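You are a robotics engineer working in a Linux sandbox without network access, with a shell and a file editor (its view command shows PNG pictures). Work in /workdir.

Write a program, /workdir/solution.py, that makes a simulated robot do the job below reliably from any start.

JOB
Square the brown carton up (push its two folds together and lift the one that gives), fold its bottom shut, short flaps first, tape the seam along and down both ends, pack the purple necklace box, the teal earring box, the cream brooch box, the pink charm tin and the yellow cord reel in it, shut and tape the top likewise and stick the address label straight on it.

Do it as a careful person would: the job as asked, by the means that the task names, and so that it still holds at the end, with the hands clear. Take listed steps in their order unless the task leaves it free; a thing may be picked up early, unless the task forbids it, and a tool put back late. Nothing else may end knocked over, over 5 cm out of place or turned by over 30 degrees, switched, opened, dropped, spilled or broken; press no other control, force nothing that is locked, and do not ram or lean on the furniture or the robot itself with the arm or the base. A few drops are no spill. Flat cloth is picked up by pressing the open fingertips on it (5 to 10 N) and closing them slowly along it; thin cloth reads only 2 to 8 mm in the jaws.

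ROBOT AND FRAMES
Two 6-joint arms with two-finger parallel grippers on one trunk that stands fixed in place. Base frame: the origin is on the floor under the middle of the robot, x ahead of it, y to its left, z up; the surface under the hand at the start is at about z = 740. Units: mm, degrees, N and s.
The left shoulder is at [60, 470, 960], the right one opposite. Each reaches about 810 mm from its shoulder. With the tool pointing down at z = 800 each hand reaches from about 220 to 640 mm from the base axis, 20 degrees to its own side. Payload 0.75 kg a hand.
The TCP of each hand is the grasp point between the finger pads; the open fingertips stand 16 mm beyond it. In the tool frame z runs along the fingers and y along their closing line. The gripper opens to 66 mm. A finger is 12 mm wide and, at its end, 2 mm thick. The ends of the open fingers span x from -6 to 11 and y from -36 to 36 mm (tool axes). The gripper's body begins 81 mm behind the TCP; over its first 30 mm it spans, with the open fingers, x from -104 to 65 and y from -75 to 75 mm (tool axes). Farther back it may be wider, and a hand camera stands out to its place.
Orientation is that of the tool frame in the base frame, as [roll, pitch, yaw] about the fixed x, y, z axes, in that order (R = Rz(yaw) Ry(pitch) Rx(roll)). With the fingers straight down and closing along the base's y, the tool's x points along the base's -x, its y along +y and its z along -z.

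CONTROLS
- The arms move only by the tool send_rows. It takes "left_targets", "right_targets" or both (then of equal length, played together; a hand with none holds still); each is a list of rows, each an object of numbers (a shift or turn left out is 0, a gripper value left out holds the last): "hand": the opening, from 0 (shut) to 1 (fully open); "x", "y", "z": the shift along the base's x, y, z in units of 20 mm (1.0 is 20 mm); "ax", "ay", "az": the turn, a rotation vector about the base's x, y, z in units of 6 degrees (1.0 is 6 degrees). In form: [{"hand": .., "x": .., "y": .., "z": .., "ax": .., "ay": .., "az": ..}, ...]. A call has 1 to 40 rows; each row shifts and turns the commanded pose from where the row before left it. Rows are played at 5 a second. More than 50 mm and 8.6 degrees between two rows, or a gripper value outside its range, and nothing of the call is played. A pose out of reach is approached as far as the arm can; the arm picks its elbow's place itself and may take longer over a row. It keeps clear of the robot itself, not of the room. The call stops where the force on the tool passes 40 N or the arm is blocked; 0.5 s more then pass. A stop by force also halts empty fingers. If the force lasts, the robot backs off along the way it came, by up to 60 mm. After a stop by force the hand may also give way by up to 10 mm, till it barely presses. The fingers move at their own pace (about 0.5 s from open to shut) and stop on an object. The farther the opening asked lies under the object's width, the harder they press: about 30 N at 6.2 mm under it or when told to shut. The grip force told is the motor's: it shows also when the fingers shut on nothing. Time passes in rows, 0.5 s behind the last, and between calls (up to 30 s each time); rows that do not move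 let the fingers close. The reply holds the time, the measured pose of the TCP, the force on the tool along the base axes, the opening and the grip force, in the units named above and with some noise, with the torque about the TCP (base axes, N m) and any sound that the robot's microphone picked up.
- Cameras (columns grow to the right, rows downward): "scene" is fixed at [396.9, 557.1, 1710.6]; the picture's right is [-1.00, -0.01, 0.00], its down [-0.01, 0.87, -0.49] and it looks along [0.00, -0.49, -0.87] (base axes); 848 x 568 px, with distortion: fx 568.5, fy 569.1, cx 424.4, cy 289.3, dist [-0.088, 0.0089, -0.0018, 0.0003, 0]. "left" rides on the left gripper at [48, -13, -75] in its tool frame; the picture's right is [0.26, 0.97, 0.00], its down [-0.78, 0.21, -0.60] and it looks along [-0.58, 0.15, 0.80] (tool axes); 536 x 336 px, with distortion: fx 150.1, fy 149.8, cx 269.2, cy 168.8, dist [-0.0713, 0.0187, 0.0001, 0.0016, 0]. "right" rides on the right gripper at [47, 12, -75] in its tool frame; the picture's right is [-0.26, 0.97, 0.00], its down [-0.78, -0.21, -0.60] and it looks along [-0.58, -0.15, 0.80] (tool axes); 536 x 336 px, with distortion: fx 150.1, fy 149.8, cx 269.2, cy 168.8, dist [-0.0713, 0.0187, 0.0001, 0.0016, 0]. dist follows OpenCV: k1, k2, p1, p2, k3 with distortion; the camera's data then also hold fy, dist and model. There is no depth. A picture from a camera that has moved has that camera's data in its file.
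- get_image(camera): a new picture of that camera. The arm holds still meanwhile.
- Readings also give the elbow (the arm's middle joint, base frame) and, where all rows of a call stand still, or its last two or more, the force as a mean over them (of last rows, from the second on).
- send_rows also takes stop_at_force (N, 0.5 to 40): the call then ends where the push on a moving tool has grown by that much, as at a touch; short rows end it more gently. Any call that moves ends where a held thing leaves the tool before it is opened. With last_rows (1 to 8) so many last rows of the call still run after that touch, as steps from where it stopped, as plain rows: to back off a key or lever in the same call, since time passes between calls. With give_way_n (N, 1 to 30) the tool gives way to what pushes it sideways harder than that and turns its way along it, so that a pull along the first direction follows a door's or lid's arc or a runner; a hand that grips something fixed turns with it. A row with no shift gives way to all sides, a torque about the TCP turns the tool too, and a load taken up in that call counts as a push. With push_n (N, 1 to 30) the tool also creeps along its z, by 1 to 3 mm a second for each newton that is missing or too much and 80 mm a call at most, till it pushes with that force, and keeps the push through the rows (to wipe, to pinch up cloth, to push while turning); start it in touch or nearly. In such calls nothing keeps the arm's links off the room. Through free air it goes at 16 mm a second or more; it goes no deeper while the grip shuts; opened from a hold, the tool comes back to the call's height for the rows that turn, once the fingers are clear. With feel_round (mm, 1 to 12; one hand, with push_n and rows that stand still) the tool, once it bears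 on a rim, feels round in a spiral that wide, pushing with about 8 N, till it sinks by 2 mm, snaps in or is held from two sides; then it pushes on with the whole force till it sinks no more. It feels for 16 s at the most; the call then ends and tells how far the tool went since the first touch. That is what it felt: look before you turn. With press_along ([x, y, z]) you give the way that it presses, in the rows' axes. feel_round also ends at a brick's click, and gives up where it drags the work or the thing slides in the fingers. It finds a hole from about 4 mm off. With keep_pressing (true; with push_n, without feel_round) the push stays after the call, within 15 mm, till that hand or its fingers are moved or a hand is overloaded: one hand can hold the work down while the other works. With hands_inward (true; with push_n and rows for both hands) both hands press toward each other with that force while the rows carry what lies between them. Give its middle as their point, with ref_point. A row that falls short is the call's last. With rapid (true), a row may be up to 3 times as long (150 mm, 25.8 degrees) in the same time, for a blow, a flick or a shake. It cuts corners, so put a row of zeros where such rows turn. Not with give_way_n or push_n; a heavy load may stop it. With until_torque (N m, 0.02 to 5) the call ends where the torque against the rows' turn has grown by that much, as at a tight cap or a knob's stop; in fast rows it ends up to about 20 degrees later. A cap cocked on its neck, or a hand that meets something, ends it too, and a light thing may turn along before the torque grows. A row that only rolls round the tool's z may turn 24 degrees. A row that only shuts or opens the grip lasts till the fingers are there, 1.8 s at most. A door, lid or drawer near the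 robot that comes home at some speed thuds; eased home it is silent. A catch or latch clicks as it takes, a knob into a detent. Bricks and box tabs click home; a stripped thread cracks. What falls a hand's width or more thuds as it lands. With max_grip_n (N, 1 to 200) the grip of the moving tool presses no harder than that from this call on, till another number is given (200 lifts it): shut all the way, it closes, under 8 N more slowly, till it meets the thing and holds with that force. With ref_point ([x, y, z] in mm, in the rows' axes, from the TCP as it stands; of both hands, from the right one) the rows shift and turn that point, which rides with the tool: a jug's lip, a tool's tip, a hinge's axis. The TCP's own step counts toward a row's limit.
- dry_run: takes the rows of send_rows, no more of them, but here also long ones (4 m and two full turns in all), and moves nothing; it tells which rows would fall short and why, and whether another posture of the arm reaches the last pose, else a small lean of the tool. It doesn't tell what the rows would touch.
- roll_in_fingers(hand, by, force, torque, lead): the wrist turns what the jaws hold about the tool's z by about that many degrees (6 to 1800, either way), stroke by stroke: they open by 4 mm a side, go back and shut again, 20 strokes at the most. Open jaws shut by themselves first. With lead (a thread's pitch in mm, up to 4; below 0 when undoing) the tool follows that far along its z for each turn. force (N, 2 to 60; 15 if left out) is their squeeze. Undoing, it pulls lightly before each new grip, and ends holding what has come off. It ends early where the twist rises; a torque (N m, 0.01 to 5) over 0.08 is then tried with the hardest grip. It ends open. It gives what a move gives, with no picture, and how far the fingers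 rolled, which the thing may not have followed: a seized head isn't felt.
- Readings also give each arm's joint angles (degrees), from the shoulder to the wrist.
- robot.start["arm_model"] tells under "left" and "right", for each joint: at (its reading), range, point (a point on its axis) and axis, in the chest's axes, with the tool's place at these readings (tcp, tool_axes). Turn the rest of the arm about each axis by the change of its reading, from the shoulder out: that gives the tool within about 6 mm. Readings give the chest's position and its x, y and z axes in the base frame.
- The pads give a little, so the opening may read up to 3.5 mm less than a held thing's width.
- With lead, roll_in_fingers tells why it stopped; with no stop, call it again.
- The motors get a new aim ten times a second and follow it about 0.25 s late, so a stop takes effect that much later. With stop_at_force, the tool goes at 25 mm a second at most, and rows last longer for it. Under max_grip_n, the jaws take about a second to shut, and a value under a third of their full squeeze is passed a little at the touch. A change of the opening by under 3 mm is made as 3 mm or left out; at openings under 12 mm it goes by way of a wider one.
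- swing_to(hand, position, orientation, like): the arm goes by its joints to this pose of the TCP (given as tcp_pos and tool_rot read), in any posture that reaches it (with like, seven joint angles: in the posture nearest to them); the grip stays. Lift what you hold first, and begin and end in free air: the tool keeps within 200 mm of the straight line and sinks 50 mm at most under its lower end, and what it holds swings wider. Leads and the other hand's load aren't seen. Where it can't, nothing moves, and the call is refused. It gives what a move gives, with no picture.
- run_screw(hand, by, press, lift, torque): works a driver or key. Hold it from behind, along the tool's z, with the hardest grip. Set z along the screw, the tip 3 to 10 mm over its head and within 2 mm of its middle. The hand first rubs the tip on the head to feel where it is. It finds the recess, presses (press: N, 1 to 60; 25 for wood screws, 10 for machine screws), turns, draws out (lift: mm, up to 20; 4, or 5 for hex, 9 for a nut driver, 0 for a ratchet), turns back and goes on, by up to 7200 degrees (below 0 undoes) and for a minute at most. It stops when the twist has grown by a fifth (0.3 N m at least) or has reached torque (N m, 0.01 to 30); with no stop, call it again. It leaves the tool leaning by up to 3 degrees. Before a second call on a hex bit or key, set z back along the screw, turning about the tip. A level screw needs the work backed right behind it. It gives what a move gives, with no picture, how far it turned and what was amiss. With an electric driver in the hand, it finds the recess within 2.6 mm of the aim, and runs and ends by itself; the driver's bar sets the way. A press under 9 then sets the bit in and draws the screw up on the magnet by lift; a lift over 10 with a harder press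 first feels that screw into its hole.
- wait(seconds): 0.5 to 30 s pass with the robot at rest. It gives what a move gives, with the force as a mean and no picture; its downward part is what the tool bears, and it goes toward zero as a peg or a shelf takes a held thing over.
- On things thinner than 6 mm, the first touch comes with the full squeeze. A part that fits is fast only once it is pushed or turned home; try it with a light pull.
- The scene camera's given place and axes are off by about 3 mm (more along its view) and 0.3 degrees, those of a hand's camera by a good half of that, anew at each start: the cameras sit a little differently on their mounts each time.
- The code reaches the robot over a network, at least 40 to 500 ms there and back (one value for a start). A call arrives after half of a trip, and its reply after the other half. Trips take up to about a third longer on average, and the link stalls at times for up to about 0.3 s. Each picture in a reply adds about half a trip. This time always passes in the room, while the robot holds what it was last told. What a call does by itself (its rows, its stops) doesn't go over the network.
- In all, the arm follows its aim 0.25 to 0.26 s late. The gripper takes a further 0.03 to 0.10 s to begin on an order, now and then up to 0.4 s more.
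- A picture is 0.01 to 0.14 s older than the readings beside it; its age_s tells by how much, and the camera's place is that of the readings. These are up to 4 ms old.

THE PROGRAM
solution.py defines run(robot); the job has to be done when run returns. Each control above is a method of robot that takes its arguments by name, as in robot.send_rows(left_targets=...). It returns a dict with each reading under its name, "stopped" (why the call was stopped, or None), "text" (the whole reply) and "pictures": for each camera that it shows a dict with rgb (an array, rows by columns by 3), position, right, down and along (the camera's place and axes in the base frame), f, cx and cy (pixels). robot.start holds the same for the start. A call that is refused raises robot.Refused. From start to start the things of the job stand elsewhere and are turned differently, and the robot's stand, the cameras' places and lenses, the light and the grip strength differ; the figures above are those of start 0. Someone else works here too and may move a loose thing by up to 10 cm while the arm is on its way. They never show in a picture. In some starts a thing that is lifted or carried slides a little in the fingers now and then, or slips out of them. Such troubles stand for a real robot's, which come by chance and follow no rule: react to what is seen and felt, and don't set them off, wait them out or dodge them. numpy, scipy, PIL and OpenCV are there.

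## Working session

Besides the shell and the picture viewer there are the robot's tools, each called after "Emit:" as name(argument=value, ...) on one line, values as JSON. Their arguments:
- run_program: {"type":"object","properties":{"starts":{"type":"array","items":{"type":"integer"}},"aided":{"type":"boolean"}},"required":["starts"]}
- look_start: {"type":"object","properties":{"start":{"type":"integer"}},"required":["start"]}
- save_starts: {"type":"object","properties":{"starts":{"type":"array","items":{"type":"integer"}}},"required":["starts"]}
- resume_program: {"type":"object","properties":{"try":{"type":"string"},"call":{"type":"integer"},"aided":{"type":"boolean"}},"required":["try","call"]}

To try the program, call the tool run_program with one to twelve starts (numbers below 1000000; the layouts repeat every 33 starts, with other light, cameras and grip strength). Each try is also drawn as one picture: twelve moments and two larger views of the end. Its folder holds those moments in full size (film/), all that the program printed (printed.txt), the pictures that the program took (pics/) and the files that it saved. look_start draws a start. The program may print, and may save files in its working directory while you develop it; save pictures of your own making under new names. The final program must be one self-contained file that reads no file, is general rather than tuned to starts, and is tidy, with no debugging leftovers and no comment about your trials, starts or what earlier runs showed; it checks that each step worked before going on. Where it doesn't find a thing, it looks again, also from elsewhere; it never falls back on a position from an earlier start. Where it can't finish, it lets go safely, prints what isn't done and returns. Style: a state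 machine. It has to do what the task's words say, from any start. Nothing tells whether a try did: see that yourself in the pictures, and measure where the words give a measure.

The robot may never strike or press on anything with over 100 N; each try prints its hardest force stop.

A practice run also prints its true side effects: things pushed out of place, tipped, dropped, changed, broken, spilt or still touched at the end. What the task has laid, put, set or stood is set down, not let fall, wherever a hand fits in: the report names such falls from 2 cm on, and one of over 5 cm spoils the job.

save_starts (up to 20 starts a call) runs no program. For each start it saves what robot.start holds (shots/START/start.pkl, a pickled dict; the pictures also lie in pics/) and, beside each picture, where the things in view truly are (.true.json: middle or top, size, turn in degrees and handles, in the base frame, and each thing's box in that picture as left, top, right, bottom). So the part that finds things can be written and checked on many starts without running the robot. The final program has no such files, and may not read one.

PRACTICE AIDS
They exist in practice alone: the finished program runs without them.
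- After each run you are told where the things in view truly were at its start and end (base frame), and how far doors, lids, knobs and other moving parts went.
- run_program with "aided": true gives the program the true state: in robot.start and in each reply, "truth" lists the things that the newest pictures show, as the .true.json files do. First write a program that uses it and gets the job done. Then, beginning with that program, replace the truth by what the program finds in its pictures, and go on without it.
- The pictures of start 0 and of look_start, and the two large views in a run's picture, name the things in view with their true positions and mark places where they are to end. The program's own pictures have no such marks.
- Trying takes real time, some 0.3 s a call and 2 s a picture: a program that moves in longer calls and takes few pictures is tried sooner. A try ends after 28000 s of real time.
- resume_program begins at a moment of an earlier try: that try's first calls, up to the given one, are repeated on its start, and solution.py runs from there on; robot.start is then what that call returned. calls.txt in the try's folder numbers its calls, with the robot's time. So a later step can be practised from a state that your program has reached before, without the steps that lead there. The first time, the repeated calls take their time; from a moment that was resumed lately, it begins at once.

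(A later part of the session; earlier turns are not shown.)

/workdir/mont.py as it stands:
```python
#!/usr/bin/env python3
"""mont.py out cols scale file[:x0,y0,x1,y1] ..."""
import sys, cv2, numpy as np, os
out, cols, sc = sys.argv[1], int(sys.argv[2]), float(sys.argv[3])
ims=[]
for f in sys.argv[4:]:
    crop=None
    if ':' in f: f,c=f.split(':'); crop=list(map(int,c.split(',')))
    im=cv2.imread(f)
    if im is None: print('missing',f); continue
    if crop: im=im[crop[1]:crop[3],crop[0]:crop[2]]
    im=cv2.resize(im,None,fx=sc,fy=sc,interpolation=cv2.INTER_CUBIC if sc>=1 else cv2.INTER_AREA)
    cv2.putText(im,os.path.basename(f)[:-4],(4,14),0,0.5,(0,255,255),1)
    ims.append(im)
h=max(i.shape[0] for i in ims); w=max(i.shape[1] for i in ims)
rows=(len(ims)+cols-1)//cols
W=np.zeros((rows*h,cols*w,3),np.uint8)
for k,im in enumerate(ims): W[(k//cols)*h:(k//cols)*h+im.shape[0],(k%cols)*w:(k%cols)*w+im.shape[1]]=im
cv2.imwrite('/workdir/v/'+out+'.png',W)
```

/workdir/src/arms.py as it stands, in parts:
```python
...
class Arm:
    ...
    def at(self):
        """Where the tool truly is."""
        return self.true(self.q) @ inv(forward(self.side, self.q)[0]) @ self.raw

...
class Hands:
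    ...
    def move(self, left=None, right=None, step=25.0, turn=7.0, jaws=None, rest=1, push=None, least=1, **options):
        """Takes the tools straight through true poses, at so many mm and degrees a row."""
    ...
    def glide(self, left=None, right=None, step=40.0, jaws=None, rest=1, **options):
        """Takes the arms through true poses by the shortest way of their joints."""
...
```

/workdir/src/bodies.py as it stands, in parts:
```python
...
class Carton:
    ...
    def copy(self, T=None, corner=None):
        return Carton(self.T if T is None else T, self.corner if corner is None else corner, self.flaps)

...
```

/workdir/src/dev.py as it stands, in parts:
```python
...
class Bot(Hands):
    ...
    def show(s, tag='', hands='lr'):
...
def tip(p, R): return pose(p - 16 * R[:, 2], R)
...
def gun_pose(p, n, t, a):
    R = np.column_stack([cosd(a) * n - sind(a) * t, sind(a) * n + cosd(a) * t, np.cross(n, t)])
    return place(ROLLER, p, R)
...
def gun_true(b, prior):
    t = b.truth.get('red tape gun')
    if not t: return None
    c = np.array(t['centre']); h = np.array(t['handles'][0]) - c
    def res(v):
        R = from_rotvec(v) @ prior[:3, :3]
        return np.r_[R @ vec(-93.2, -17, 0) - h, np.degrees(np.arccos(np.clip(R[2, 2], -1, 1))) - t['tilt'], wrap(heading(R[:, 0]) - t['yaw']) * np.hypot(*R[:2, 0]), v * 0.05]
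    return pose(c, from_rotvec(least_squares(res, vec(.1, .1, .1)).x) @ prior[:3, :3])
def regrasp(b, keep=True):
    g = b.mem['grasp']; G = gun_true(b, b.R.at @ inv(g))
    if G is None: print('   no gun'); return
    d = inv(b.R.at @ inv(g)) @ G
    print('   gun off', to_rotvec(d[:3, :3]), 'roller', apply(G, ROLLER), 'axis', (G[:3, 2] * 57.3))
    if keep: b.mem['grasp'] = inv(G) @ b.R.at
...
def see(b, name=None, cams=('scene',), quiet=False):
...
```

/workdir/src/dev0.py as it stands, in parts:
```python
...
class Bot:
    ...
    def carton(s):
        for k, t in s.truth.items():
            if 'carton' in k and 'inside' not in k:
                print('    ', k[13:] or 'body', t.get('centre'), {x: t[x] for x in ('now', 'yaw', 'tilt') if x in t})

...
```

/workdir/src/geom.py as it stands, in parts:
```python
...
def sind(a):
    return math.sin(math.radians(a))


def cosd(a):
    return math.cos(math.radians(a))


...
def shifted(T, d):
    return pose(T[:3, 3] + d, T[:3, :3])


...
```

View /workdir/v/m.png

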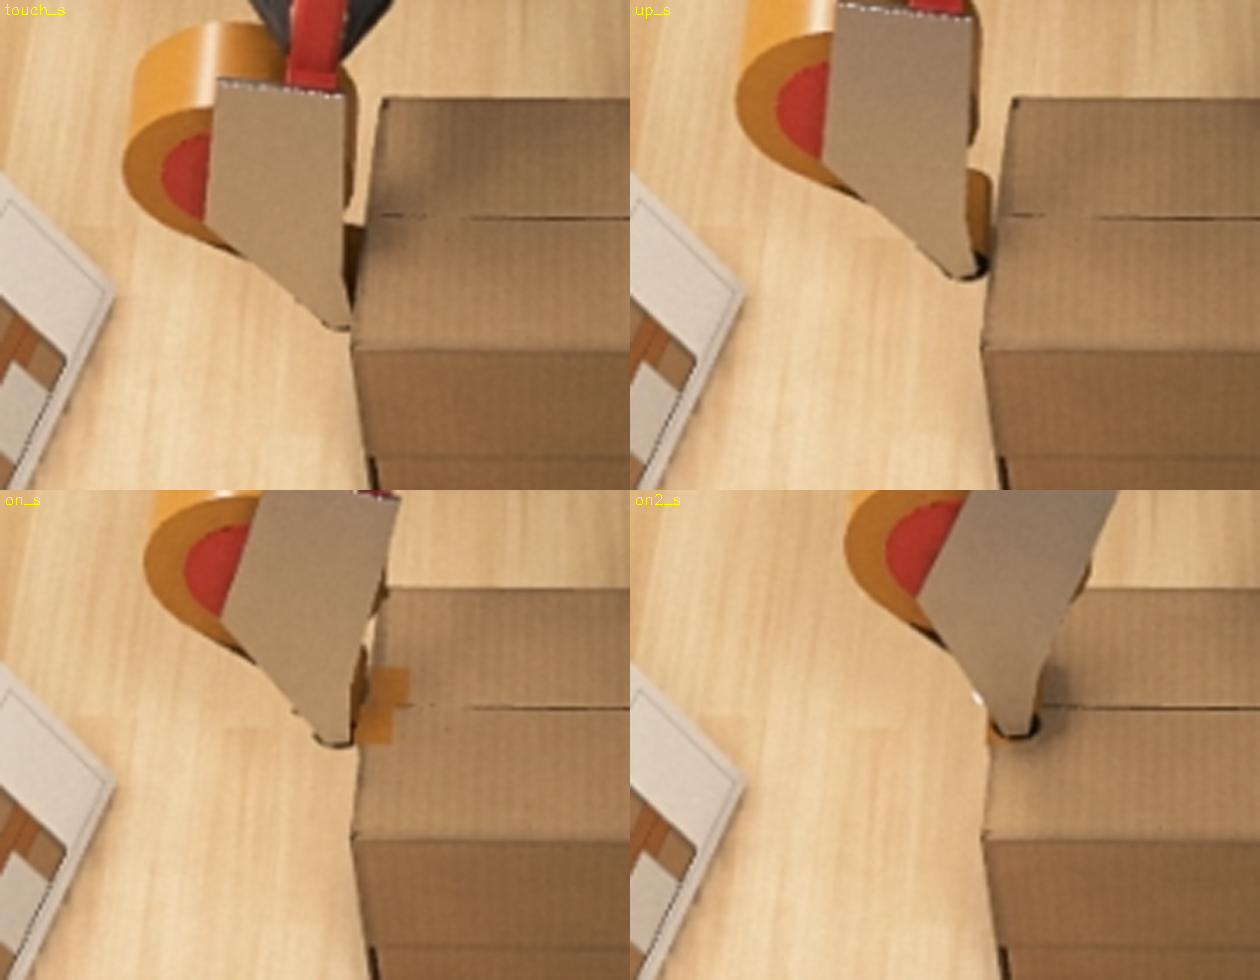

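View /workdir/runs/043_start0/film.png

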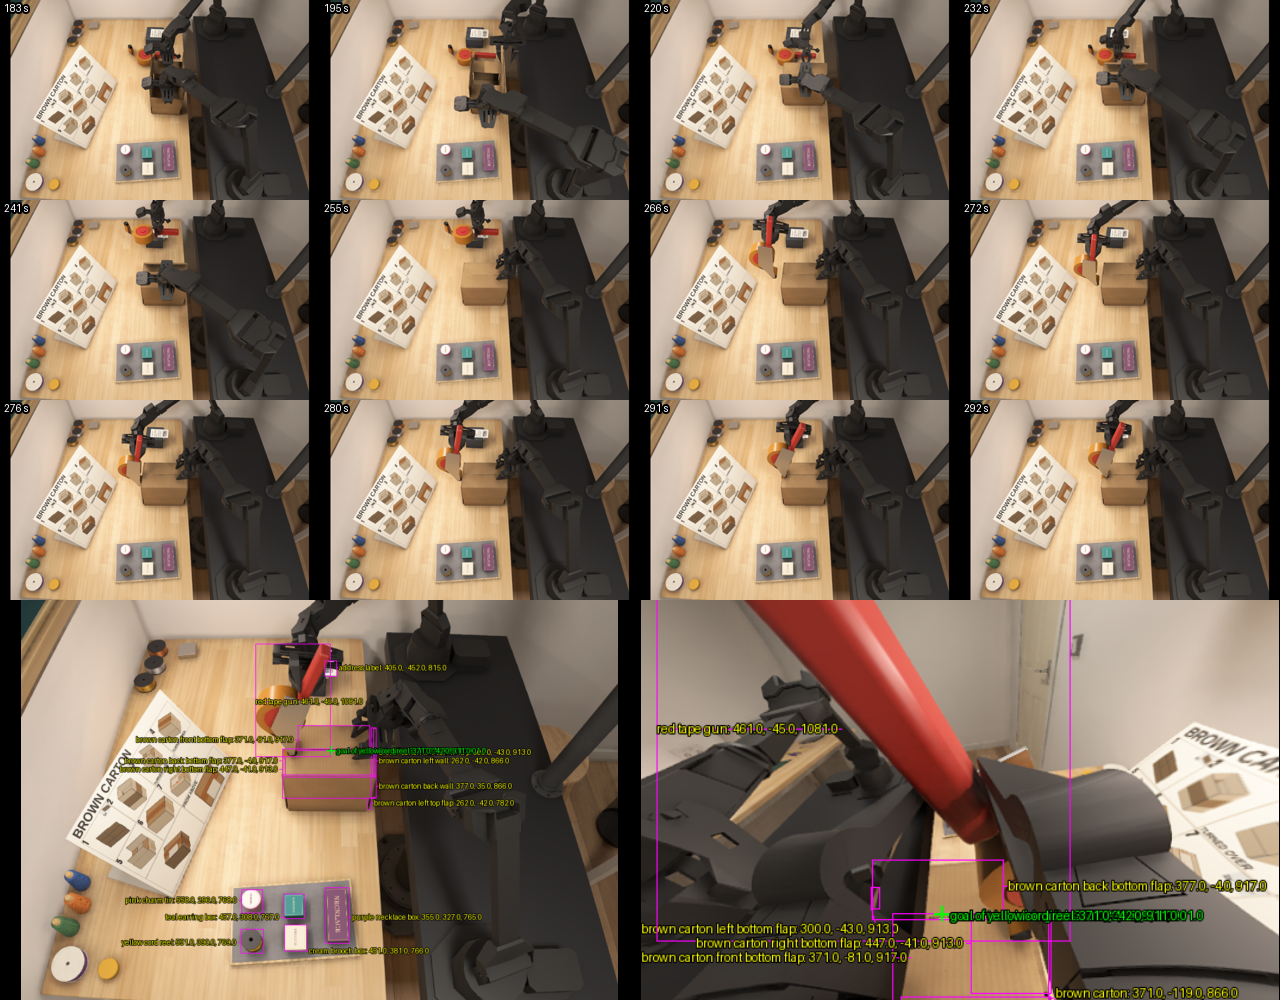

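```bash
cd /workdir; cat > solution.py <<'E'
import sys; sys.path.insert(0,'/workdir/src')
from dev import *
def run(robot):
    b=Bot(robot); c=see(b,'s'); regrasp(b)
    o=c.T[:3,3].copy(); top=918.3; far=o[0]+113.5; near=o[0]-113.5
    Rh=aim(-Z*cosd(25)+X*sind(25),x=X); hold=lambda x,z: tip(vec(x,o[1],z),Rh)
    P=lambda x,z,a: gun_pose(vec(x,o[1],z),Z,-X,a)@b.mem['grasp']
    G=b.R.at@inv(b.mem['grasp']); print('alpha', np.degrees(np.arctan2(G[2,1],G[2,0])))
    b.move(right=P(far-45,top+12,170),step=5,turn=3); b.show('a'); see(b,'a',('scene','right','left')); regrasp(b,1)
    b.move(left=hold(near+15,top),step=8)
    b.move(right=P(far-90,top+12,170),step=5); b.show('b'); see(b,'b',('scene','right','left')); regrasp(b,1)
    b.move(left=hold(near+15,top+10),push=dict(left=0*Z),step=8); b.show('off'); see(b,'c',('scene','right','left')); regrasp(b,1)
E
```

```text
(no output)
```

Emit:
resume_program(try="043_start0", call=177, aided=true)

```text
start 0: the program ran to its end; ended at 304 s after 14 calls; force stops 0; side effects: order gun is still touched; picture: runs/044_start0/film.png
truly, at the start (base frame, mm): brown carton middle [484.0, 89.0, 742.0], turned -87.0 degrees; purple necklace box middle [355.0, 327.0, 765.0], turned 92.0 degrees; teal earring box middle [459.0, 288.0, 767.0], turned 92.0 degrees; cream brooch box middle [451.0, 381.0, 766.0], turned 92.0 degrees; pink charm tin middle [558.0, 296.0, 768.0], turned 95.0 degrees; yellow cord reel middle [551.0, 390.0, 769.0], turned 95.0 degrees; address label middle [405.0, -452.0, 815.0], turned -93.0 degrees; brown carton back bottom flap middle [402.0, -65.0, 751.0], turned to 0.0 degrees (shut 90.0, open 0.0); brown carton back wall middle [491.0, -61.0, 751.0], turned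 to 178.0 degrees (shut 90.0, open 0.0); brown carton front bottom flap middle [396.0, 85.0, 742.0], turned to 0.0 degrees (shut 90.0, open 0.0); brown carton left bottom flap middle [398.0, 120.0, 748.0], turned to 0.0 degrees (shut 90.0, open 0.0); brown carton back top flap middle [580.0, -57.0, 751.0], turned to 0.0 degrees (shut 90.0, open 0.0); brown carton left wall middle [483.0, 124.0, 748.0], turned to 2.0 degrees (shut 90.0, open 0.0); red tape gun middle [450.0, -293.0, 769.0], turned -3.0 degrees; grey project board middle [460.0, 336.0, 745.0], turned 95.0 degrees; brown carton front top flap middle [573.0, 92.0, 742.0], turned to 0.0 degrees (shut 90.0, open 0.0)
truly, at the end (base frame, mm): brown carton middle [338.0, -120.0, 866.0], turned -5.0 degrees; purple necklace box middle [355.0, 327.0, 765.0], turned 92.0 degrees; brown carton inside top [345.0, -44.0, 911.0], turned -5.0 degrees; teal earring box middle [457.0, 308.0, 767.0], turned 93.0 degrees; cream brooch box middle [451.0, 381.0, 766.0], turned 92.0 degrees; pink charm tin middle [558.0, 296.0, 768.0], turned 95.0 degrees; yellow cord reel middle [551.0, 390.0, 769.0], turned 95.0 degrees; address label middle [405.0, -452.0, 815.0], turned -93.0 degrees; brown carton left bottom flap middle [274.0, -39.0, 913.0], turned to 90.3 degrees (shut 90.0, open 0.0); red tape gun middle [423.0, -44.0, 1078.0], turned -1.0 degrees; brown carton left wall middle [236.0, -34.0, 866.0], turned to 87.6 degrees (shut 90.0, open 0.0); brown carton front bottom flap middle [341.0, -82.0, 917.0], turned to 90.3 degrees (shut 90.0, open 0.0); brown carton back bottom flap middle [354.0, -6.0, 917.0], turned to 90.3 degrees (shut 90.0, open 0.0); brown carton back wall middle [357.0, 32.0, 866.0], turned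 to 92.4 degrees (shut 90.0, open 0.0); brown carton right bottom flap middle [421.0, -49.0, 913.0], turned to 90.3 degrees (shut 90.0, open 0.0); brown carton left top flap middle [236.0, -34.0, 782.0], turned to 0.0 degrees (shut 90.0, open 0.0)
truly, parts that move: brown carton back bottom flap turns from 90 (shut) to 0 (open) degrees: 0 at the start, 0 to 90.3 on the way, 90.3 at the end; brown carton back wall turns from 90 (shut) to 0 (open) degrees: 178 at the start, 92.3 to 178 on the way, 92.4 at the end; brown carton front bottom flap turns from 90 (shut) to 0 (open) degrees: 0 at the start, 0 to 90.3 on the way, 90.3 at the end; brown carton left bottom flap turns from 90 (shut) to 0 (open) degrees: 0 at the start, 0 to 90.3 on the way, 90.3 at the end; brown carton back top flap turns from 90 (shut) to 0 (open) degrees: 0 at the start, 0 to 0 on the way, 0 at the end; brown carton left wall turns from 90 (shut) to 0 (open) degrees: 2 at the start, 2 to 87.7 on the way, 87.6 at the end; brown carton front top flap turns from 90 (shut) to 0 (open) degrees: 0 at the start, 0 to 0.7 on the way, 0.7 at the end; brown carton right bottom flap turns from 90 (shut) to 0 (open) degrees: 90.3 at the start, 90.3 to 90.3 on the way, 90.3 at the end
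    s c=374,-42,866 x=-1.00,0.00,0.00 z=-0.00,0.00,-1.00 th=87.7 B=90,90,90,90 T=0,0,0,-0 err=0.7
   gun off [-0.6  0.9 13.3] roller [469.1 -45.  931.1] axis [ -0.  -57.3  -0. ]
alpha 157.83192481949143
[179] a | L p=307,-45,934 e=-1,-3,1 r=-0,-0,1 F=2,-11,21 j=65 | R p=452,-46,1119 e=2,-1,0 r=0,-0,-0 F=-12,-5,0 j=22
    ['heard: rip']
    a c=374,-42,866 x=-1.00,0.00,0.00 z=-0.00,0.00,-1.00 th=87.7 B=90,90,90,90 T=0,0,0,-0 err=0.7
   gun off [  2.2  -1.2 -14.3] roller [398.7 -47.9 930.6] axis [ -2.3 -57.2   1. ]
[184] b | L p=276,-41,934 e=8,1,1 r=-0,0,1 F=10,-20,8 j=66 | R p=403,-44,1125 e=1,-2,-1 r=-0,1,-0 F=13,9,0 j=22
    b c=347,-44,866 x=-1.00,0.09,0.00 z=-0.00,0.00,-1.00 th=87.6 B=90,90,90,90 T=0,0,0,-0 err=0.7
   gun off [-2.6 -0.2 -0.2] roller [396.4 -47.3 930.3] axis [  2.5 -57.2   0.8]
[188] off | L p=268,-45,946 e=-1,-3,3 r=-0,0,-0 F=-0,2,-7 j=66 | R p=403,-44,1125 e=0,-2,-1 r=-0,0,-0 F=14,9,-0 j=22
    c c=347,-44,866 x=-1.00,0.09,0.00 z=-0.00,0.00,-1.00 th=87.6 B=90,90,90,90 T=0,0,0,-0 err=0.7
   gun off [-0.1 -0.  -0.1] roller [396.4 -47.4 930.3] axis [  2.5 -57.2   0.9]
```

```bash
cd /workdir; R=runs/044_start0; python3 mont.py m 3 1.1 $R/a_r.png $R/b_r.png $R/c_l.png ; cp v/m.png v/m1.png; python3 mont.py m 2 3 $R/a_s.png:300,150,510,290  $R/c_s.png:300,150,510,290; python3 -c "
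import cv2,numpy as np
a=cv2.imread('v/m.png');b=cv2.imread('v/m1.png');b=cv2.resize(b,(a.shape[1],int(b.shape[0]*a.shape[1]/b.shape[1])));cv2.imwrite('v/m.png',np.vstack([a,b]))"
```

```text
(no output)
```

View /workdir/v/m.png

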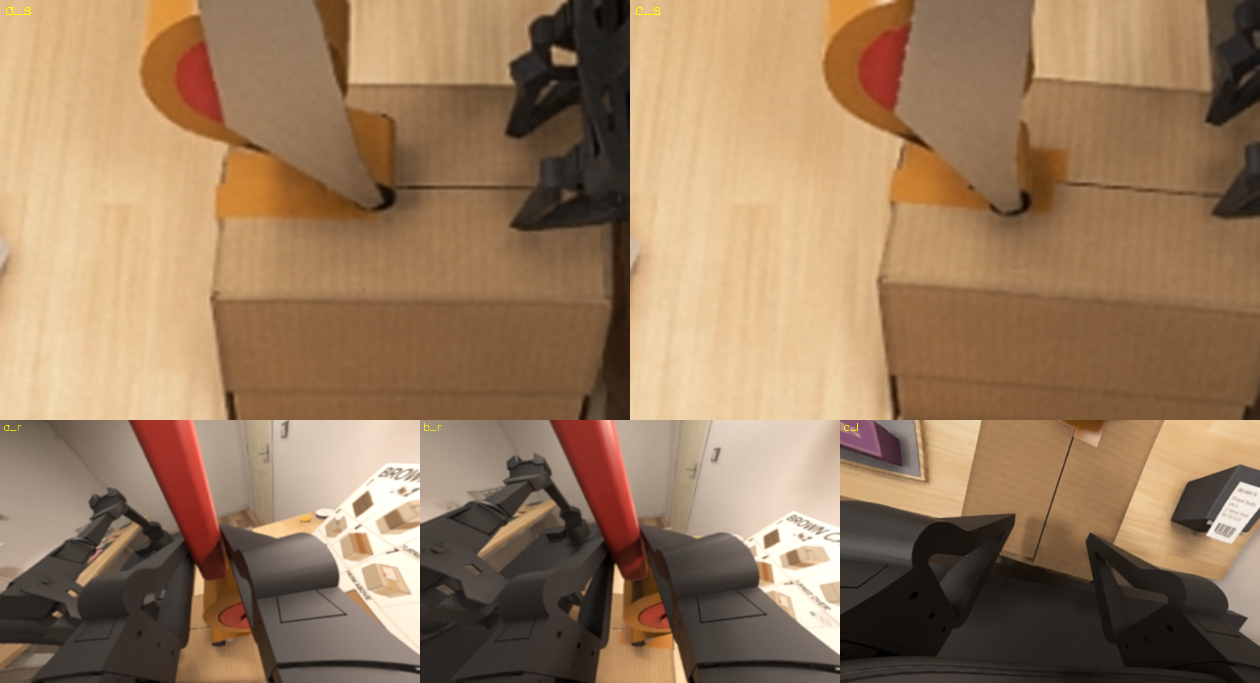

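```bash
cd /workdir
cat > solution.py <<'E'
import sys; sys.path.insert(0,'/workdir/src')
from dev import *
def run(robot):
    b=Bot(robot); c=see(b,'s'); regrasp(b)
    o=c.T[:3,3].copy(); top=918.3; far=o[0]+113.5; near=o[0]-113.5
    P=lambda x,z,a: gun_pose(vec(x,o[1],z),Z,-X,a)@b.mem['grasp']
    def al():
        G=b.R.at@inv(b.mem['grasp']); return 'alpha %.0f'%np.degrees(np.arctan2(G[2,1],G[2,0]))
    print(al())
    b.move(left=shifted(b.L.goal,Z*15),push=dict(left=0*Z),step=8)
    Rh=aim(-Z*cosd(35)-Y*sind(35),x=-Y); hold=lambda x,z: tip(vec(x,o[1]+58,z),Rh)
    b.glide(left=[shifted(b.L.goal,vec(0,130,40)),shifted(hold(o[0]+10,top+30),Y*50),hold(o[0]+10,top+20)]); b.move(left=hold(o[0]+10,top),step=8); b.move(push=dict(left=-Z*20),least=3)
    b.show('hold'); see(b,'h'); regrasp(b)
    for x,a in ((360,160),(320,150),(280,140),(near,130)):
        b.move(right=P(x,top+12,a),step=5,turn=3); b.show(x,'r'); see(b,'x%d'%x,quiet=1); regrasp(b,1); print(al())
    for k,a in ((30,120),(60,110),(90,100)):
        b.move(right=P(near-12*sind(k),top+12*cosd(k),a),push=dict(right=X*6*sind(k)-Z*8*cosd(k)),step=4,turn=3); b.show(k,'r'); see(b,'k%d'%k,quiet=1); regrasp(b,1); print(al())
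    b.move(right=P(near-12,top-55,100),step=5); b.show('down','r'); see(b,'down',('scene','right')); regrasp(b,1); print(al())
E
```

```text
(no output)
```

Emit:
resume_program(try="044_start0", call=179, aided=true)

```text
start 0: the program crashed; ended at 338 s after 17 calls; force stops 0; side effects: order carton back bottom is still touched; order gun is still touched; picture: runs/045_start0/film.png
truly, at the start (base frame, mm): brown carton middle [484.0, 89.0, 742.0], turned -87.0 degrees; purple necklace box middle [355.0, 327.0, 765.0], turned 92.0 degrees; teal earring box middle [459.0, 288.0, 767.0], turned 92.0 degrees; cream brooch box middle [451.0, 381.0, 766.0], turned 92.0 degrees; pink charm tin middle [558.0, 296.0, 768.0], turned 95.0 degrees; yellow cord reel middle [551.0, 390.0, 769.0], turned 95.0 degrees; address label middle [405.0, -452.0, 815.0], turned -93.0 degrees; brown carton back bottom flap middle [402.0, -65.0, 751.0], turned to 0.0 degrees (shut 90.0, open 0.0); brown carton back wall middle [491.0, -61.0, 751.0], turned to 178.0 degrees (shut 90.0, open 0.0); brown carton front bottom flap middle [396.0, 85.0, 742.0], turned to 0.0 degrees (shut 90.0, open 0.0); brown carton left bottom flap middle [398.0, 120.0, 748.0], turned to 0.0 degrees (shut 90.0, open 0.0); brown carton back top flap middle [580.0, -57.0, 751.0], turned to 0.0 degrees (shut 90.0, open 0.0); brown carton left wall middle [483.0, 124.0, 748.0], turned to 2.0 degrees (shut 90.0, open 0.0); red tape gun middle [450.0, -293.0, 769.0], turned -3.0 degrees; grey project board middle [460.0, 336.0, 745.0], turned 95.0 degrees; brown carton front top flap middle [573.0, 92.0, 742.0], turned to 0.0 degrees (shut 90.0, open 0.0)
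truly, at the end (base frame, mm): brown carton middle [371.0, -119.0, 866.0], turned 0.0 degrees; purple necklace box middle [355.0, 327.0, 765.0], turned 92.0 degrees; brown carton inside top [371.0, -42.0, 911.0], turned 0.0 degrees; teal earring box middle [457.0, 308.0, 767.0], turned 93.0 degrees; cream brooch box middle [451.0, 381.0, 766.0], turned 92.0 degrees; pink charm tin middle [558.0, 296.0, 768.0], turned 95.0 degrees; yellow cord reel middle [551.0, 390.0, 769.0], turned 95.0 degrees; address label middle [405.0, -452.0, 815.0], turned -93.0 degrees; brown carton back bottom flap middle [377.0, -4.0, 917.0], turned to 90.3 degrees (shut 90.0, open 0.0); brown carton back wall middle [377.0, 34.0, 866.0], turned to 92.3 degrees (shut 90.0, open 0.0); red tape gun middle [161.0, -45.0, 1043.0], turned -1.0 degrees; brown carton right bottom flap middle [447.0, -41.0, 913.0], turned to 90.3 degrees (shut 90.0, open 0.0); brown carton front bottom flap middle [371.0, -81.0, 917.0], turned to 90.2 degrees (shut 90.0, open 0.0); brown carton left bottom flap middle [300.0, -44.0, 913.0], turned to 90.2 degrees (shut 90.0, open 0.0); brown carton right wall middle [486.0, -43.0, 866.0], turned to 87.7 degrees (shut 90.0, open 0.0); brown carton left wall middle [262.0, -42.0, 866.0], turned to 87.7 degrees (shut 90.0, open 0.0)
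truly, parts that move: brown carton back bottom flap turns from 90 (shut) to 0 (open) degrees: 0 at the start, 0 to 90.3 on the way, 90.3 at the end; brown carton back wall turns from 90 (shut) to 0 (open) degrees: 178 at the start, 92.3 to 178 on the way, 92.3 at the end; brown carton front bottom flap turns from 90 (shut) to 0 (open) degrees: 0 at the start, 0 to 90.3 on the way, 90.2 at the end; brown carton left bottom flap turns from 90 (shut) to 0 (open) degrees: 0 at the start, 0 to 90.3 on the way, 90.2 at the end; brown carton back top flap turns from 90 (shut) to 0 (open) degrees: 0 at the start, 0 to 1.2 on the way, 0.7 at the end; brown carton left wall turns from 90 (shut) to 0 (open) degrees: 2 at the start, 2 to 87.7 on the way, 87.7 at the end; brown carton front top flap turns from 90 (shut) to 0 (open) degrees: 0 at the start, 0 to 0 on the way, 0 at the end; brown carton right bottom flap turns from 90 (shut) to 0 (open) degrees: 90.3 at the start, 90.3 to 90.3 on the way, 90.3 at the end
    s c=374,-42,866 x=-1.00,0.00,0.00 z=-0.00,0.00,-1.00 th=87.7 B=90,90,90,90 T=0,0,0,-0 err=0.7
   gun off [  2.2  -1.2 -14.3] roller [398.7 -47.9 930.6] axis [ -2.3 -57.2   1. ]
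alpha -176
[185] hold | L p=383,23,932 e=-1,-2,1 r=0,0,1 F=3,-0,18 j=65 | R p=452,-47,1119 e=2,-2,0 r=0,0,-0 F=-13,-6,0 j=22
    h c=374,-42,866 x=-1.00,0.00,0.00 z=-0.00,0.00,-1.00 th=87.7 B=90,90,90,90 T=0,0,1,-0 err=0.5
   gun off [0.4 0.2 0.2] roller [399.7 -48.3 930.6] axis [ -2.8 -57.2   0.9]
[187] 360 | R p=333,-44,1122 e=2,-2,-1 r=-0,-1,0 F=13,8,-1 j=22
    ['heard: rip, rip']
   gun off [-1.6 -0.1  0.1] roller [364.6 -46.5 931. ] axis [  1.6 -57.3   1. ]
alpha 159
[189] 320 | R p=259,-45,1112 e=1,-3,-1 r=-1,-1,0 F=12,10,-1 j=22
    ['heard: rip, rip']
   gun off [-0.7  0.2 -0.1] roller [325.7 -48.1 931.1] axis [  1.1 -57.3   1. ]
alpha 149
[191] 280 | R p=188,-44,1097 e=1,-3,-2 r=-1,-2,0 F=9,10,-3 j=22
    ['heard: rip, rip']
   gun off [ 0.1 -0.4 -0.5] roller [284.3 -47.4 930.5] axis [  0.  -57.3   1. ]
alpha 139
[193] 260.3353548811114 | R p=140,-46,1077 e=1,-4,-3 r=-1,-1,0 F=5,7,-1 j=22
    ['heard: rip']
   gun off [-0.2  0.1 -0.2] roller [264.4 -47.4 930. ] axis [  0.6 -57.3   1. ]
alpha 129
[195] 30 | R p=113,-44,1054 e=4,-3,-1 r=-1,-0,-0 F=1,1,6 j=22
   gun off [-0.1 -0.   0.4] roller [259.8 -47.6 930.1] axis [ -0.3 -57.3   1. ]
alpha 119
Traceback (most recent call last):
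  File "solution.py", line 17, in run
    b.move(right=P(near-12*sind(k),top+12*cosd(k),a),push=dict(right=X*6*sind(k)-Z*8*cosd(k)),step=4,turn=3); b.show(k,'r'); see(b,'k%d'%k,quiet=1); regrasp(b,1); print(al())
    ~~~~~~^^^^^^^^^^^^^^^^^^^^^^^^^^^^^^^^^^^^^^^^^^^^^^^^^^^^^^^^^^^^^^^^^^^^^^^^^^^^^^^^^^^^^^^^^^^^^^^^^^
  File "/workdir/src/arms.py", line 178, in move
    raise Trouble(f"the {s} hand cannot reach {np.round(T[:3, 3])}")
arms.Trouble: the right hand cannot reach [  87.  -42. 1025.]
```

```bash
cd /workdir; cat > solution.py <<'E'
import sys; sys.path.insert(0,'/workdir/src')
from dev import *
def run(robot):
    b=Bot(robot); c=see(b,'s'); regrasp(b)
    o=c.T[:3,3].copy(); top=918.3; far=o[0]+113.5; near=o[0]-113.5
    P=lambda x,z,a: gun_pose(vec(x,o[1],z),Z,-X,a)@b.mem['grasp']
    def al():
        G=b.R.at@inv(b.mem['grasp']); return 'alpha %.0f'%np.degrees(np.arctan2(G[2,1],G[2,0]))
    print(al(), b.R.q)
    for k,a in ((60,119),(90,119)):
        b.move(right=P(near-12*sind(k),top+12*cosd(k),a),push=dict(right=X*6*sind(k)-Z*8*cosd(k)),step=4,turn=3); b.show(k,'r'); see(b,'k%d'%k,quiet=1); regrasp(b,1); print(al(), b.R.q)
    b.move(right=P(near-12,top-55,119),step=5); b.show('down','r'); see(b,'down',('scene','right')); regrasp(b,1); print(al(), b.R.q)
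    b.move(right=P(near-12,top-55,135),step=5,turn=3); b.show('tilt','r'); see(b,'tilt',('scene','right')); regrasp(b,1); print(al(), b.R.q)
    b.move(right=P(near-40,top-55,135),push=dict(right=0*X),step=5,turn=3); b.show('away','r'); see(b,'away',('scene','right')); regrasp(b,1); print(al(), b.R.q)
    b.move(right=P(near-70,top-15,135),step=5,turn=3); b.show('away2','r'); see(b,'away2',('scene','right')); regrasp(b,1); print(al(), b.R.q)
E
```

```text
(no output)
```

Emit:
resume_program(try="045_start0", call=195, aided=true)

```text
start 0: the program ran to its end; ended at 358 s after 17 calls; force stops 0; side effects: order carton back bottom is still touched; order gun is still touched; picture: runs/046_start0/film.png
truly, at the start (base frame, mm): brown carton middle [484.0, 89.0, 742.0], turned -87.0 degrees; purple necklace box middle [355.0, 327.0, 765.0], turned 92.0 degrees; teal earring box middle [459.0, 288.0, 767.0], turned 92.0 degrees; cream brooch box middle [451.0, 381.0, 766.0], turned 92.0 degrees; pink charm tin middle [558.0, 296.0, 768.0], turned 95.0 degrees; yellow cord reel middle [551.0, 390.0, 769.0], turned 95.0 degrees; address label middle [405.0, -452.0, 815.0], turned -93.0 degrees; brown carton back bottom flap middle [402.0, -65.0, 751.0], turned to 0.0 degrees (shut 90.0, open 0.0); brown carton back wall middle [491.0, -61.0, 751.0], turned to 178.0 degrees (shut 90.0, open 0.0); brown carton front bottom flap middle [396.0, 85.0, 742.0], turned to 0.0 degrees (shut 90.0, open 0.0); brown carton left bottom flap middle [398.0, 120.0, 748.0], turned to 0.0 degrees (shut 90.0, open 0.0); brown carton back top flap middle [580.0, -57.0, 751.0], turned to 0.0 degrees (shut 90.0, open 0.0); brown carton left wall middle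 [483.0, 124.0, 748.0], turned to 2.0 degrees (shut 90.0, open 0.0); red tape gun middle [450.0, -293.0, 769.0], turned -3.0 degrees; grey project board middle [460.0, 336.0, 745.0], turned 95.0 degrees; brown carton front top flap middle [573.0, 92.0, 742.0], turned to 0.0 degrees (shut 90.0, open 0.0)
truly, at the end (base frame, mm): brown carton middle [375.0, -118.0, 866.0], turned 1.0 degrees; purple necklace box middle [355.0, 327.0, 765.0], turned 92.0 degrees; brown carton inside top [374.0, -41.0, 911.0], turned 1.0 degrees; teal earring box middle [457.0, 308.0, 767.0], turned 93.0 degrees; cream brooch box middle [451.0, 381.0, 766.0], turned 92.0 degrees; pink charm tin middle [558.0, 296.0, 768.0], turned 95.0 degrees; yellow cord reel middle [551.0, 390.0, 769.0], turned 95.0 degrees; address label middle [405.0, -452.0, 815.0], turned -93.0 degrees; brown carton back bottom flap middle [379.0, -3.0, 917.0], turned to 90.3 degrees (shut 90.0, open 0.0); brown carton back wall middle [379.0, 36.0, 866.0], turned to 92.3 degrees (shut 90.0, open 0.0); red tape gun middle [127.0, -43.0, 1040.0], turned 0.0 degrees; brown carton right bottom flap middle [451.0, -39.0, 913.0], turned to 90.3 degrees (shut 90.0, open 0.0); brown carton front bottom flap middle [375.0, -80.0, 917.0], turned to 90.2 degrees (shut 90.0, open 0.0); brown carton left bottom flap middle [303.0, -44.0, 913.0], turned to 90.2 degrees (shut 90.0, open 0.0); brown carton right wall middle [489.0, -40.0, 866.0], turned to 87.7 degrees (shut 90.0, open 0.0); brown carton left wall middle [265.0, -43.0, 866.0], turned to 87.7 degrees (shut 90.0, open 0.0)
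truly, parts that move: brown carton back bottom flap turns from 90 (shut) to 0 (open) degrees: 0 at the start, 0 to 90.3 on the way, 90.3 at the end; brown carton back wall turns from 90 (shut) to 0 (open) degrees: 178 at the start, 92.3 to 178 on the way, 92.3 at the end; brown carton front bottom flap turns from 90 (shut) to 0 (open) degrees: 0 at the start, 0 to 90.3 on the way, 90.2 at the end; brown carton left bottom flap turns from 90 (shut) to 0 (open) degrees: 0 at the start, 0 to 90.3 on the way, 90.2 at the end; brown carton back top flap turns from 90 (shut) to 0 (open) degrees: 0 at the start, 0 to 1.4 on the way, 1.4 at the end; brown carton left wall turns from 90 (shut) to 0 (open) degrees: 2 at the start, 2 to 87.7 on the way, 87.7 at the end; brown carton front top flap turns from 90 (shut) to 0 (open) degrees: 0 at the start, 0 to 0 on the way, 0 at the end; brown carton right bottom flap turns from 90 (shut) to 0 (open) degrees: 90.3 at the start, 90.3 to 90.3 on the way, 90.3 at the end
    s c=374,-42,866 x=-1.00,0.00,0.00 z=-0.00,0.00,-1.00 th=87.7 B=90,90,90,90 T=0,0,1,-0 err=0.5
   gun off [-0.1 -0.   0.4] roller [259.8 -47.6 930.1] axis [ -0.3 -57.3   1. ]
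alpha 119 [ 79.8  -8.5 141.9 164.   42.8 -53.5]
[197] 60 | R p=107,-45,1048 e=5,-2,2 r=-1,0,-1 F=0,1,6 j=22
   gun off [-0.5  0.  -0.2] roller [253.4 -48.6 924.7] axis [ -0.3 -57.3   1. ]
alpha 120 [ 81.4  -7.6 142.8 167.2  44.7 -56. ]
[199] 90 | R p=106,-44,1047 e=5,-2,7 r=0,0,-0 F=-2,0,7 j=22
   gun off [ 0.8 -0.   0.1] roller [253.9 -44.5 924.1] axis [ -0.9 -57.3  -1. ]
alpha 119 [ 81.7  -6.4 143.1 168.2  47.6 -56.9]
[201] down | R p=88,-42,1008 e=-13,1,22 r=3,-4,3 F=-12,3,17 j=24
    down c=377,-41,866 x=-1.00,-0.01,-0.00 z=0.00,0.00,-1.00 th=87.7 B=90,90,90,90 T=0,0,1,-0 err=0.5
   gun off [-2.  -3.6  8.2] roller [255.6 -42.  923. ] axis [  0.  -57.3  -0. ]
alpha 106 [ 83.4   3.3 145.3 167.8  61.8 -62.8]
[204] tilt | R p=150,-44,1039 e=9,-1,21 r=2,-1,-1 F=-2,2,5 j=22
    tilt c=377,-41,866 x=-1.00,-0.01,-0.00 z=0.00,0.00,-1.00 th=87.7 B=90,90,90,90 T=0,0,1,-0 err=0.6
   gun off [  1.   -3.8 -12.6] roller [221.1 -49.9 861.1] axis [ -4.4 -57.1   0.1]
alpha 147 [ 70.9   0.3 142.  155.1  59.4 -26.5]
[207] away | R p=114,-45,1038 e=0,-3,15 r=2,-0,0 F=-0,-1,6 j=22
    away c=377,-41,866 x=-1.00,-0.01,-0.00 z=0.00,0.00,-1.00 th=87.7 B=90,90,90,90 T=0,0,1,-0 err=0.6
   gun off [ 0.2  0.1 -0.4] roller [219.6 -39.2 879.6] axis [  0.1 -57.3  -2. ]
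alpha 135 [ 74.5   0.4 143.5 153.7  62.4 -38.6]
[210] away2 | R p=85,-42,1063 e=1,0,1 r=-0,0,0 F=2,3,-18 j=22
    away2 c=377,-41,866 x=-1.00,-0.01,-0.00 z=0.00,0.00,-1.00 th=87.7 B=90,90,90,90 T=0,0,1,-0 err=0.6
   gun off [0.3 0.1 0.3] roller [191.6 -43.  904.6] axis [  0.  -57.3   0. ]
alpha 135 [ 81.3  -6.7 142.4 159.2  51.1 -39.3]
```

```bash
cd /workdir; R=runs/046_start0; C=300,150,560,300; python3 mont.py m 2 2.4 $R/k90_s.png:$C $R/down_s.png:$C $R/tilt_s.png:$C $R/away2_s.png:$C;  cp v/m.png v/m1.png; python3 mont.py m 3 0.78 $R/down_r.png $R/tilt_r.png $R/away2_r.png; python3 -c "
import cv2,numpy as np
a=cv2.imread('v/m1.png');b=cv2.imread('v/m.png');b=cv2.resize(b,(a.shape[1],int(b.shape[0]*a.shape[1]/b.shape[1])));cv2.imwrite('v/m.png',np.vstack([a,b]))"
```

```text
(no output)
```

View /workdir/v/m.png

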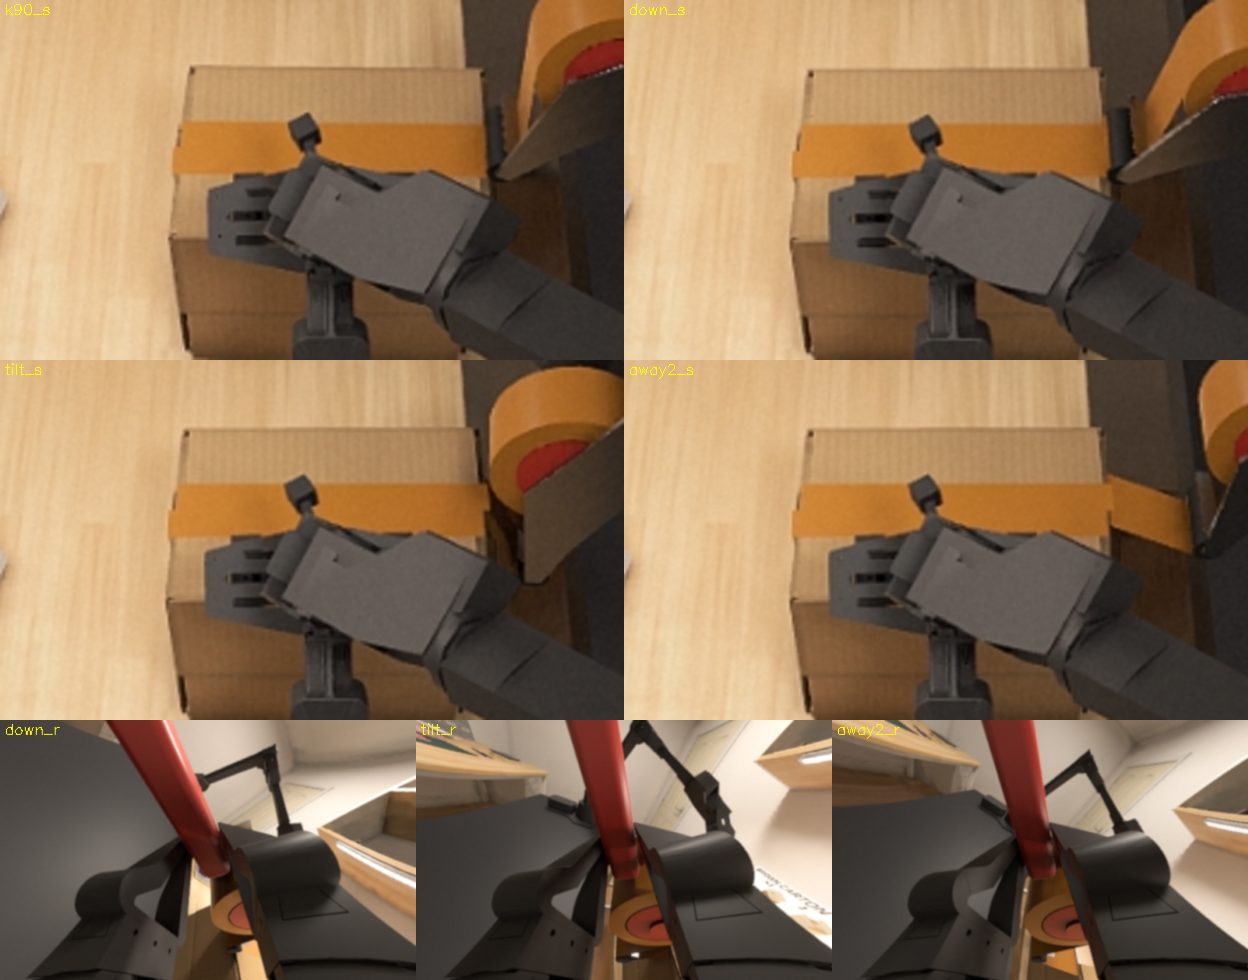

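```bash
cd /workdir
cat > solution.py <<'E'
import sys; sys.path.insert(0,'/workdir/src')
from dev import *
def run(robot):
    b=Bot(robot); c=see(b,'s'); regrasp(b)
    o=c.T[:3,3].copy(); top=918.3; far=o[0]+113.5; near=o[0]-113.5
    P=lambda x,z,a: gun_pose(vec(x,o[1],z),Z,-X,a)@b.mem['grasp']
    def rep(n,cams=('scene',)):
        b.show(n,'r'); see(b,n,cams,quiet=1); regrasp(b,0); G=gun_true(b,b.R.at@inv(b.mem['grasp']))
        print('   alpha %.0f'%np.degrees(np.arctan2(G[2,1],G[2,0])), b.R.q, b.R.aimed)
    b.move(right=P(near-30,top-12,119),step=8,turn=3); rep('a')
    b.move(right=P(near-12,top-12,119),step=4); rep('b')
    b.move(push=dict(right=X*4),least=3); rep('c')
    b.move(right=P(near-12,top-55,119),step=5); rep('down',('scene','right'))
    b.move(right=P(near-12,top-55,132),step=5,turn=3); rep('t132')
    b.move(right=P(near-12,top-55,145),step=5,turn=3); rep('t145',('scene','right'))
    b.move(right=P(near-50,top-40,135),push=dict(right=0*X),step=5,turn=3); rep('away',('scene','right'))
E
```

```text
(no output)
```

Emit:
resume_program(try="046_start0", call=210, aided=true)

```text
start 0: the program ran to its end; ended at 382 s after 18 calls; force stops 0; side effects: order carton back bottom is still touched; order gun is still touched; picture: runs/047_start0/film.png
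truly, at the start (base frame, mm): brown carton middle [484.0, 89.0, 742.0], turned -87.0 degrees; purple necklace box middle [355.0, 327.0, 765.0], turned 92.0 degrees; teal earring box middle [459.0, 288.0, 767.0], turned 92.0 degrees; cream brooch box middle [451.0, 381.0, 766.0], turned 92.0 degrees; pink charm tin middle [558.0, 296.0, 768.0], turned 95.0 degrees; yellow cord reel middle [551.0, 390.0, 769.0], turned 95.0 degrees; address label middle [405.0, -452.0, 815.0], turned -93.0 degrees; brown carton back bottom flap middle [402.0, -65.0, 751.0], turned to 0.0 degrees (shut 90.0, open 0.0); brown carton back wall middle [491.0, -61.0, 751.0], turned to 178.0 degrees (shut 90.0, open 0.0); brown carton front bottom flap middle [396.0, 85.0, 742.0], turned to 0.0 degrees (shut 90.0, open 0.0); brown carton left bottom flap middle [398.0, 120.0, 748.0], turned to 0.0 degrees (shut 90.0, open 0.0); brown carton back top flap middle [580.0, -57.0, 751.0], turned to 0.0 degrees (shut 90.0, open 0.0); brown carton left wall middle [483.0, 124.0, 748.0], turned to 2.0 degrees (shut 90.0, open 0.0); red tape gun middle [450.0, -293.0, 769.0], turned -3.0 degrees; grey project board middle [460.0, 336.0, 745.0], turned 95.0 degrees; brown carton front top flap middle [573.0, 92.0, 742.0], turned to 0.0 degrees (shut 90.0, open 0.0)
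truly, at the end (base frame, mm): brown carton middle [376.0, -118.0, 866.0], turned 1.0 degrees; purple necklace box middle [355.0, 327.0, 765.0], turned 92.0 degrees; brown carton inside top [375.0, -41.0, 911.0], turned 1.0 degrees; teal earring box middle [457.0, 308.0, 767.0], turned 93.0 degrees; cream brooch box middle [451.0, 381.0, 766.0], turned 92.0 degrees; pink charm tin middle [558.0, 296.0, 768.0], turned 95.0 degrees; yellow cord reel middle [551.0, 390.0, 769.0], turned 95.0 degrees; address label middle [405.0, -452.0, 815.0], turned -93.0 degrees; brown carton back bottom flap middle [380.0, -2.0, 917.0], turned to 90.3 degrees (shut 90.0, open 0.0); brown carton back wall middle [379.0, 36.0, 866.0], turned to 92.2 degrees (shut 90.0, open 0.0); red tape gun middle [148.0, -44.0, 1016.0], turned -4.0 degrees; brown carton right bottom flap middle [451.0, -39.0, 913.0], turned to 90.3 degrees (shut 90.0, open 0.0); brown carton front bottom flap middle [375.0, -80.0, 917.0], turned to 90.2 degrees (shut 90.0, open 0.0); brown carton left bottom flap middle [304.0, -44.0, 913.0], turned to 90.2 degrees (shut 90.0, open 0.0); brown carton right wall middle [489.0, -39.0, 866.0], turned to 87.8 degrees (shut 90.0, open 0.0); brown carton left wall middle [266.0, -43.0, 866.0], turned to 87.8 degrees (shut 90.0, open 0.0)
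truly, parts that move: brown carton back bottom flap turns from 90 (shut) to 0 (open) degrees: 0 at the start, 0 to 90.3 on the way, 90.3 at the end; brown carton back wall turns from 90 (shut) to 0 (open) degrees: 178 at the start, 92.2 to 178 on the way, 92.2 at the end; brown carton front bottom flap turns from 90 (shut) to 0 (open) degrees: 0 at the start, 0 to 90.2 on the way, 90.2 at the end; brown carton left bottom flap turns from 90 (shut) to 0 (open) degrees: 0 at the start, 0 to 90.2 on the way, 90.2 at the end; brown carton back top flap turns from 90 (shut) to 0 (open) degrees: 0 at the start, 0 to 0 on the way, 0 at the end; brown carton left wall turns from 90 (shut) to 0 (open) degrees: 2 at the start, 2 to 87.8 on the way, 87.8 at the end; brown carton front top flap turns from 90 (shut) to 0 (open) degrees: 0 at the start, 0 to 0 on the way, 0 at the end; brown carton right bottom flap turns from 90 (shut) to 0 (open) degrees: 90.3 at the start, 90.3 to 90.3 on the way, 90.3 at the end
    s c=377,-41,866 x=-1.00,-0.01,-0.00 z=0.00,0.00,-1.00 th=87.7 B=90,90,90,90 T=0,0,1,-0 err=0.6
   gun off [0.3 0.1 0.3] roller [191.6 -43.  904.6] axis [  0.  -57.3   0. ]
[212] a | R p=88,-41,1032 e=0,-1,3 r=-0,1,0 F=-1,1,5 j=22
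   gun off [-0.   0.1 -0.6] roller [231.3 -40.3 907.8] axis [  0.5 -57.3   0.1]
   alpha 120 [ 79.7  -1.2 143.6 157.2  56.8 -55.1] [ 80.1  -0.7 143.8 158.5  57.4 -56.6]
[214] b | R p=106,-42,1032 e=0,-1,4 r=-0,0,0 F=-6,-10,1 j=22
   gun off [-1.1 -0.  -0. ] roller [251.9 -41.5 910.1] axis [  0.9 -57.3   1. ]
   alpha 119 [ 75.4  -0.7 142.7 152.1  57.4 -52.2] [ 75.9  -0.1 143.  153.5  58.1 -53.7]
[216] c | R p=108,-42,1034 e=2,-1,5 r=0,1,0 F=-5,-11,1 j=22
    ['heard: rip']
   gun off [-0.2 -0.3 -0.5] roller [250.2 -42.  908.8] axis [ -0.  -57.3  -0. ]
   alpha 121 [ 75.3  -0.7 142.7 152.4  57.8 -51.6] [ 75.9  -0.1 143.  153.5  58.1 -53.7]
[218] down | R p=101,-42,992 e=-5,-1,6 r=0,1,1 F=-6,2,6 j=22
    ['heard: rip']
   gun off [ 0.1 -3.1  3.5] roller [252.  -47.7 878.8] axis [ -1.6 -57.3   1. ]
   alpha 116 [ 76.    8.2 144.3 154.3  67.5 -56.8] [ 75.9   9.2 144.4 155.7  68.  -58.3]
[221] t132 | R p=137,-43,1019 e=0,-2,4 r=0,1,0 F=-5,2,-15 j=22
    ['heard: rip']
   gun off [-0.6 -2.4  1.4] roller [250.5 -49.8 868.2] axis [ -0.9 -57.3   2. ]
   alpha 132 [ 69.1   4.1 141.8 147.1  63.5 -36.9] [ 69.5   4.7 141.9 148.   63.8 -39.1]
[223] t145 | R p=175,-41,1039 e=1,-0,2 r=0,2,0 F=-5,4,-15 j=22
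    ['heard: snap']
   gun off [ 0.3 -2.8  1. ] roller [249.2 -50.2 865. ] axis [ -1.4 -57.2   2.1]
   alpha 146 [ 62.2   2.9 137.8 139.2  62.  -17.1] [ 62.6   3.1 138.1 139.9  62.  -19.4]
[226] away | R p=108,-42,1037 e=1,-1,1 r=-0,1,-0 F=5,13,-12 j=22
   gun off [-0.2 -2.2  0.4] roller [212.5 -50.7 880.6] axis [ -1.6 -57.2   2.1]
   alpha 135 [ 76.2  -1.2 142.9 154.5  57.5 -37.5] [ 76.3  -0.7 142.9 154.7  58.3 -38.1]
```

```bash
cd /workdir; R=runs/047_start0; C=400,150,560,300; python3 mont.py m 3 2.6 $R/down_s.png:$C $R/t145_s.png:$C $R/away_s.png:$C;  cp v/m.png v/m1.png; C=200,216,360,336; python3 mont.py m 3 2.6 $R/down_r.png:$C $R/t145_r.png:$C $R/away_r.png:$C; python3 -c "
import cv2,numpy as np
a=cv2.imread('v/m1.png');b=cv2.imread('v/m.png');b=cv2.resize(b,(a.shape[1],int(b.shape[0]*a.shape[1]/b.shape[1])));cv2.imwrite('v/m.png',np.vstack([a,b]))"
```

```text
(no output)
```

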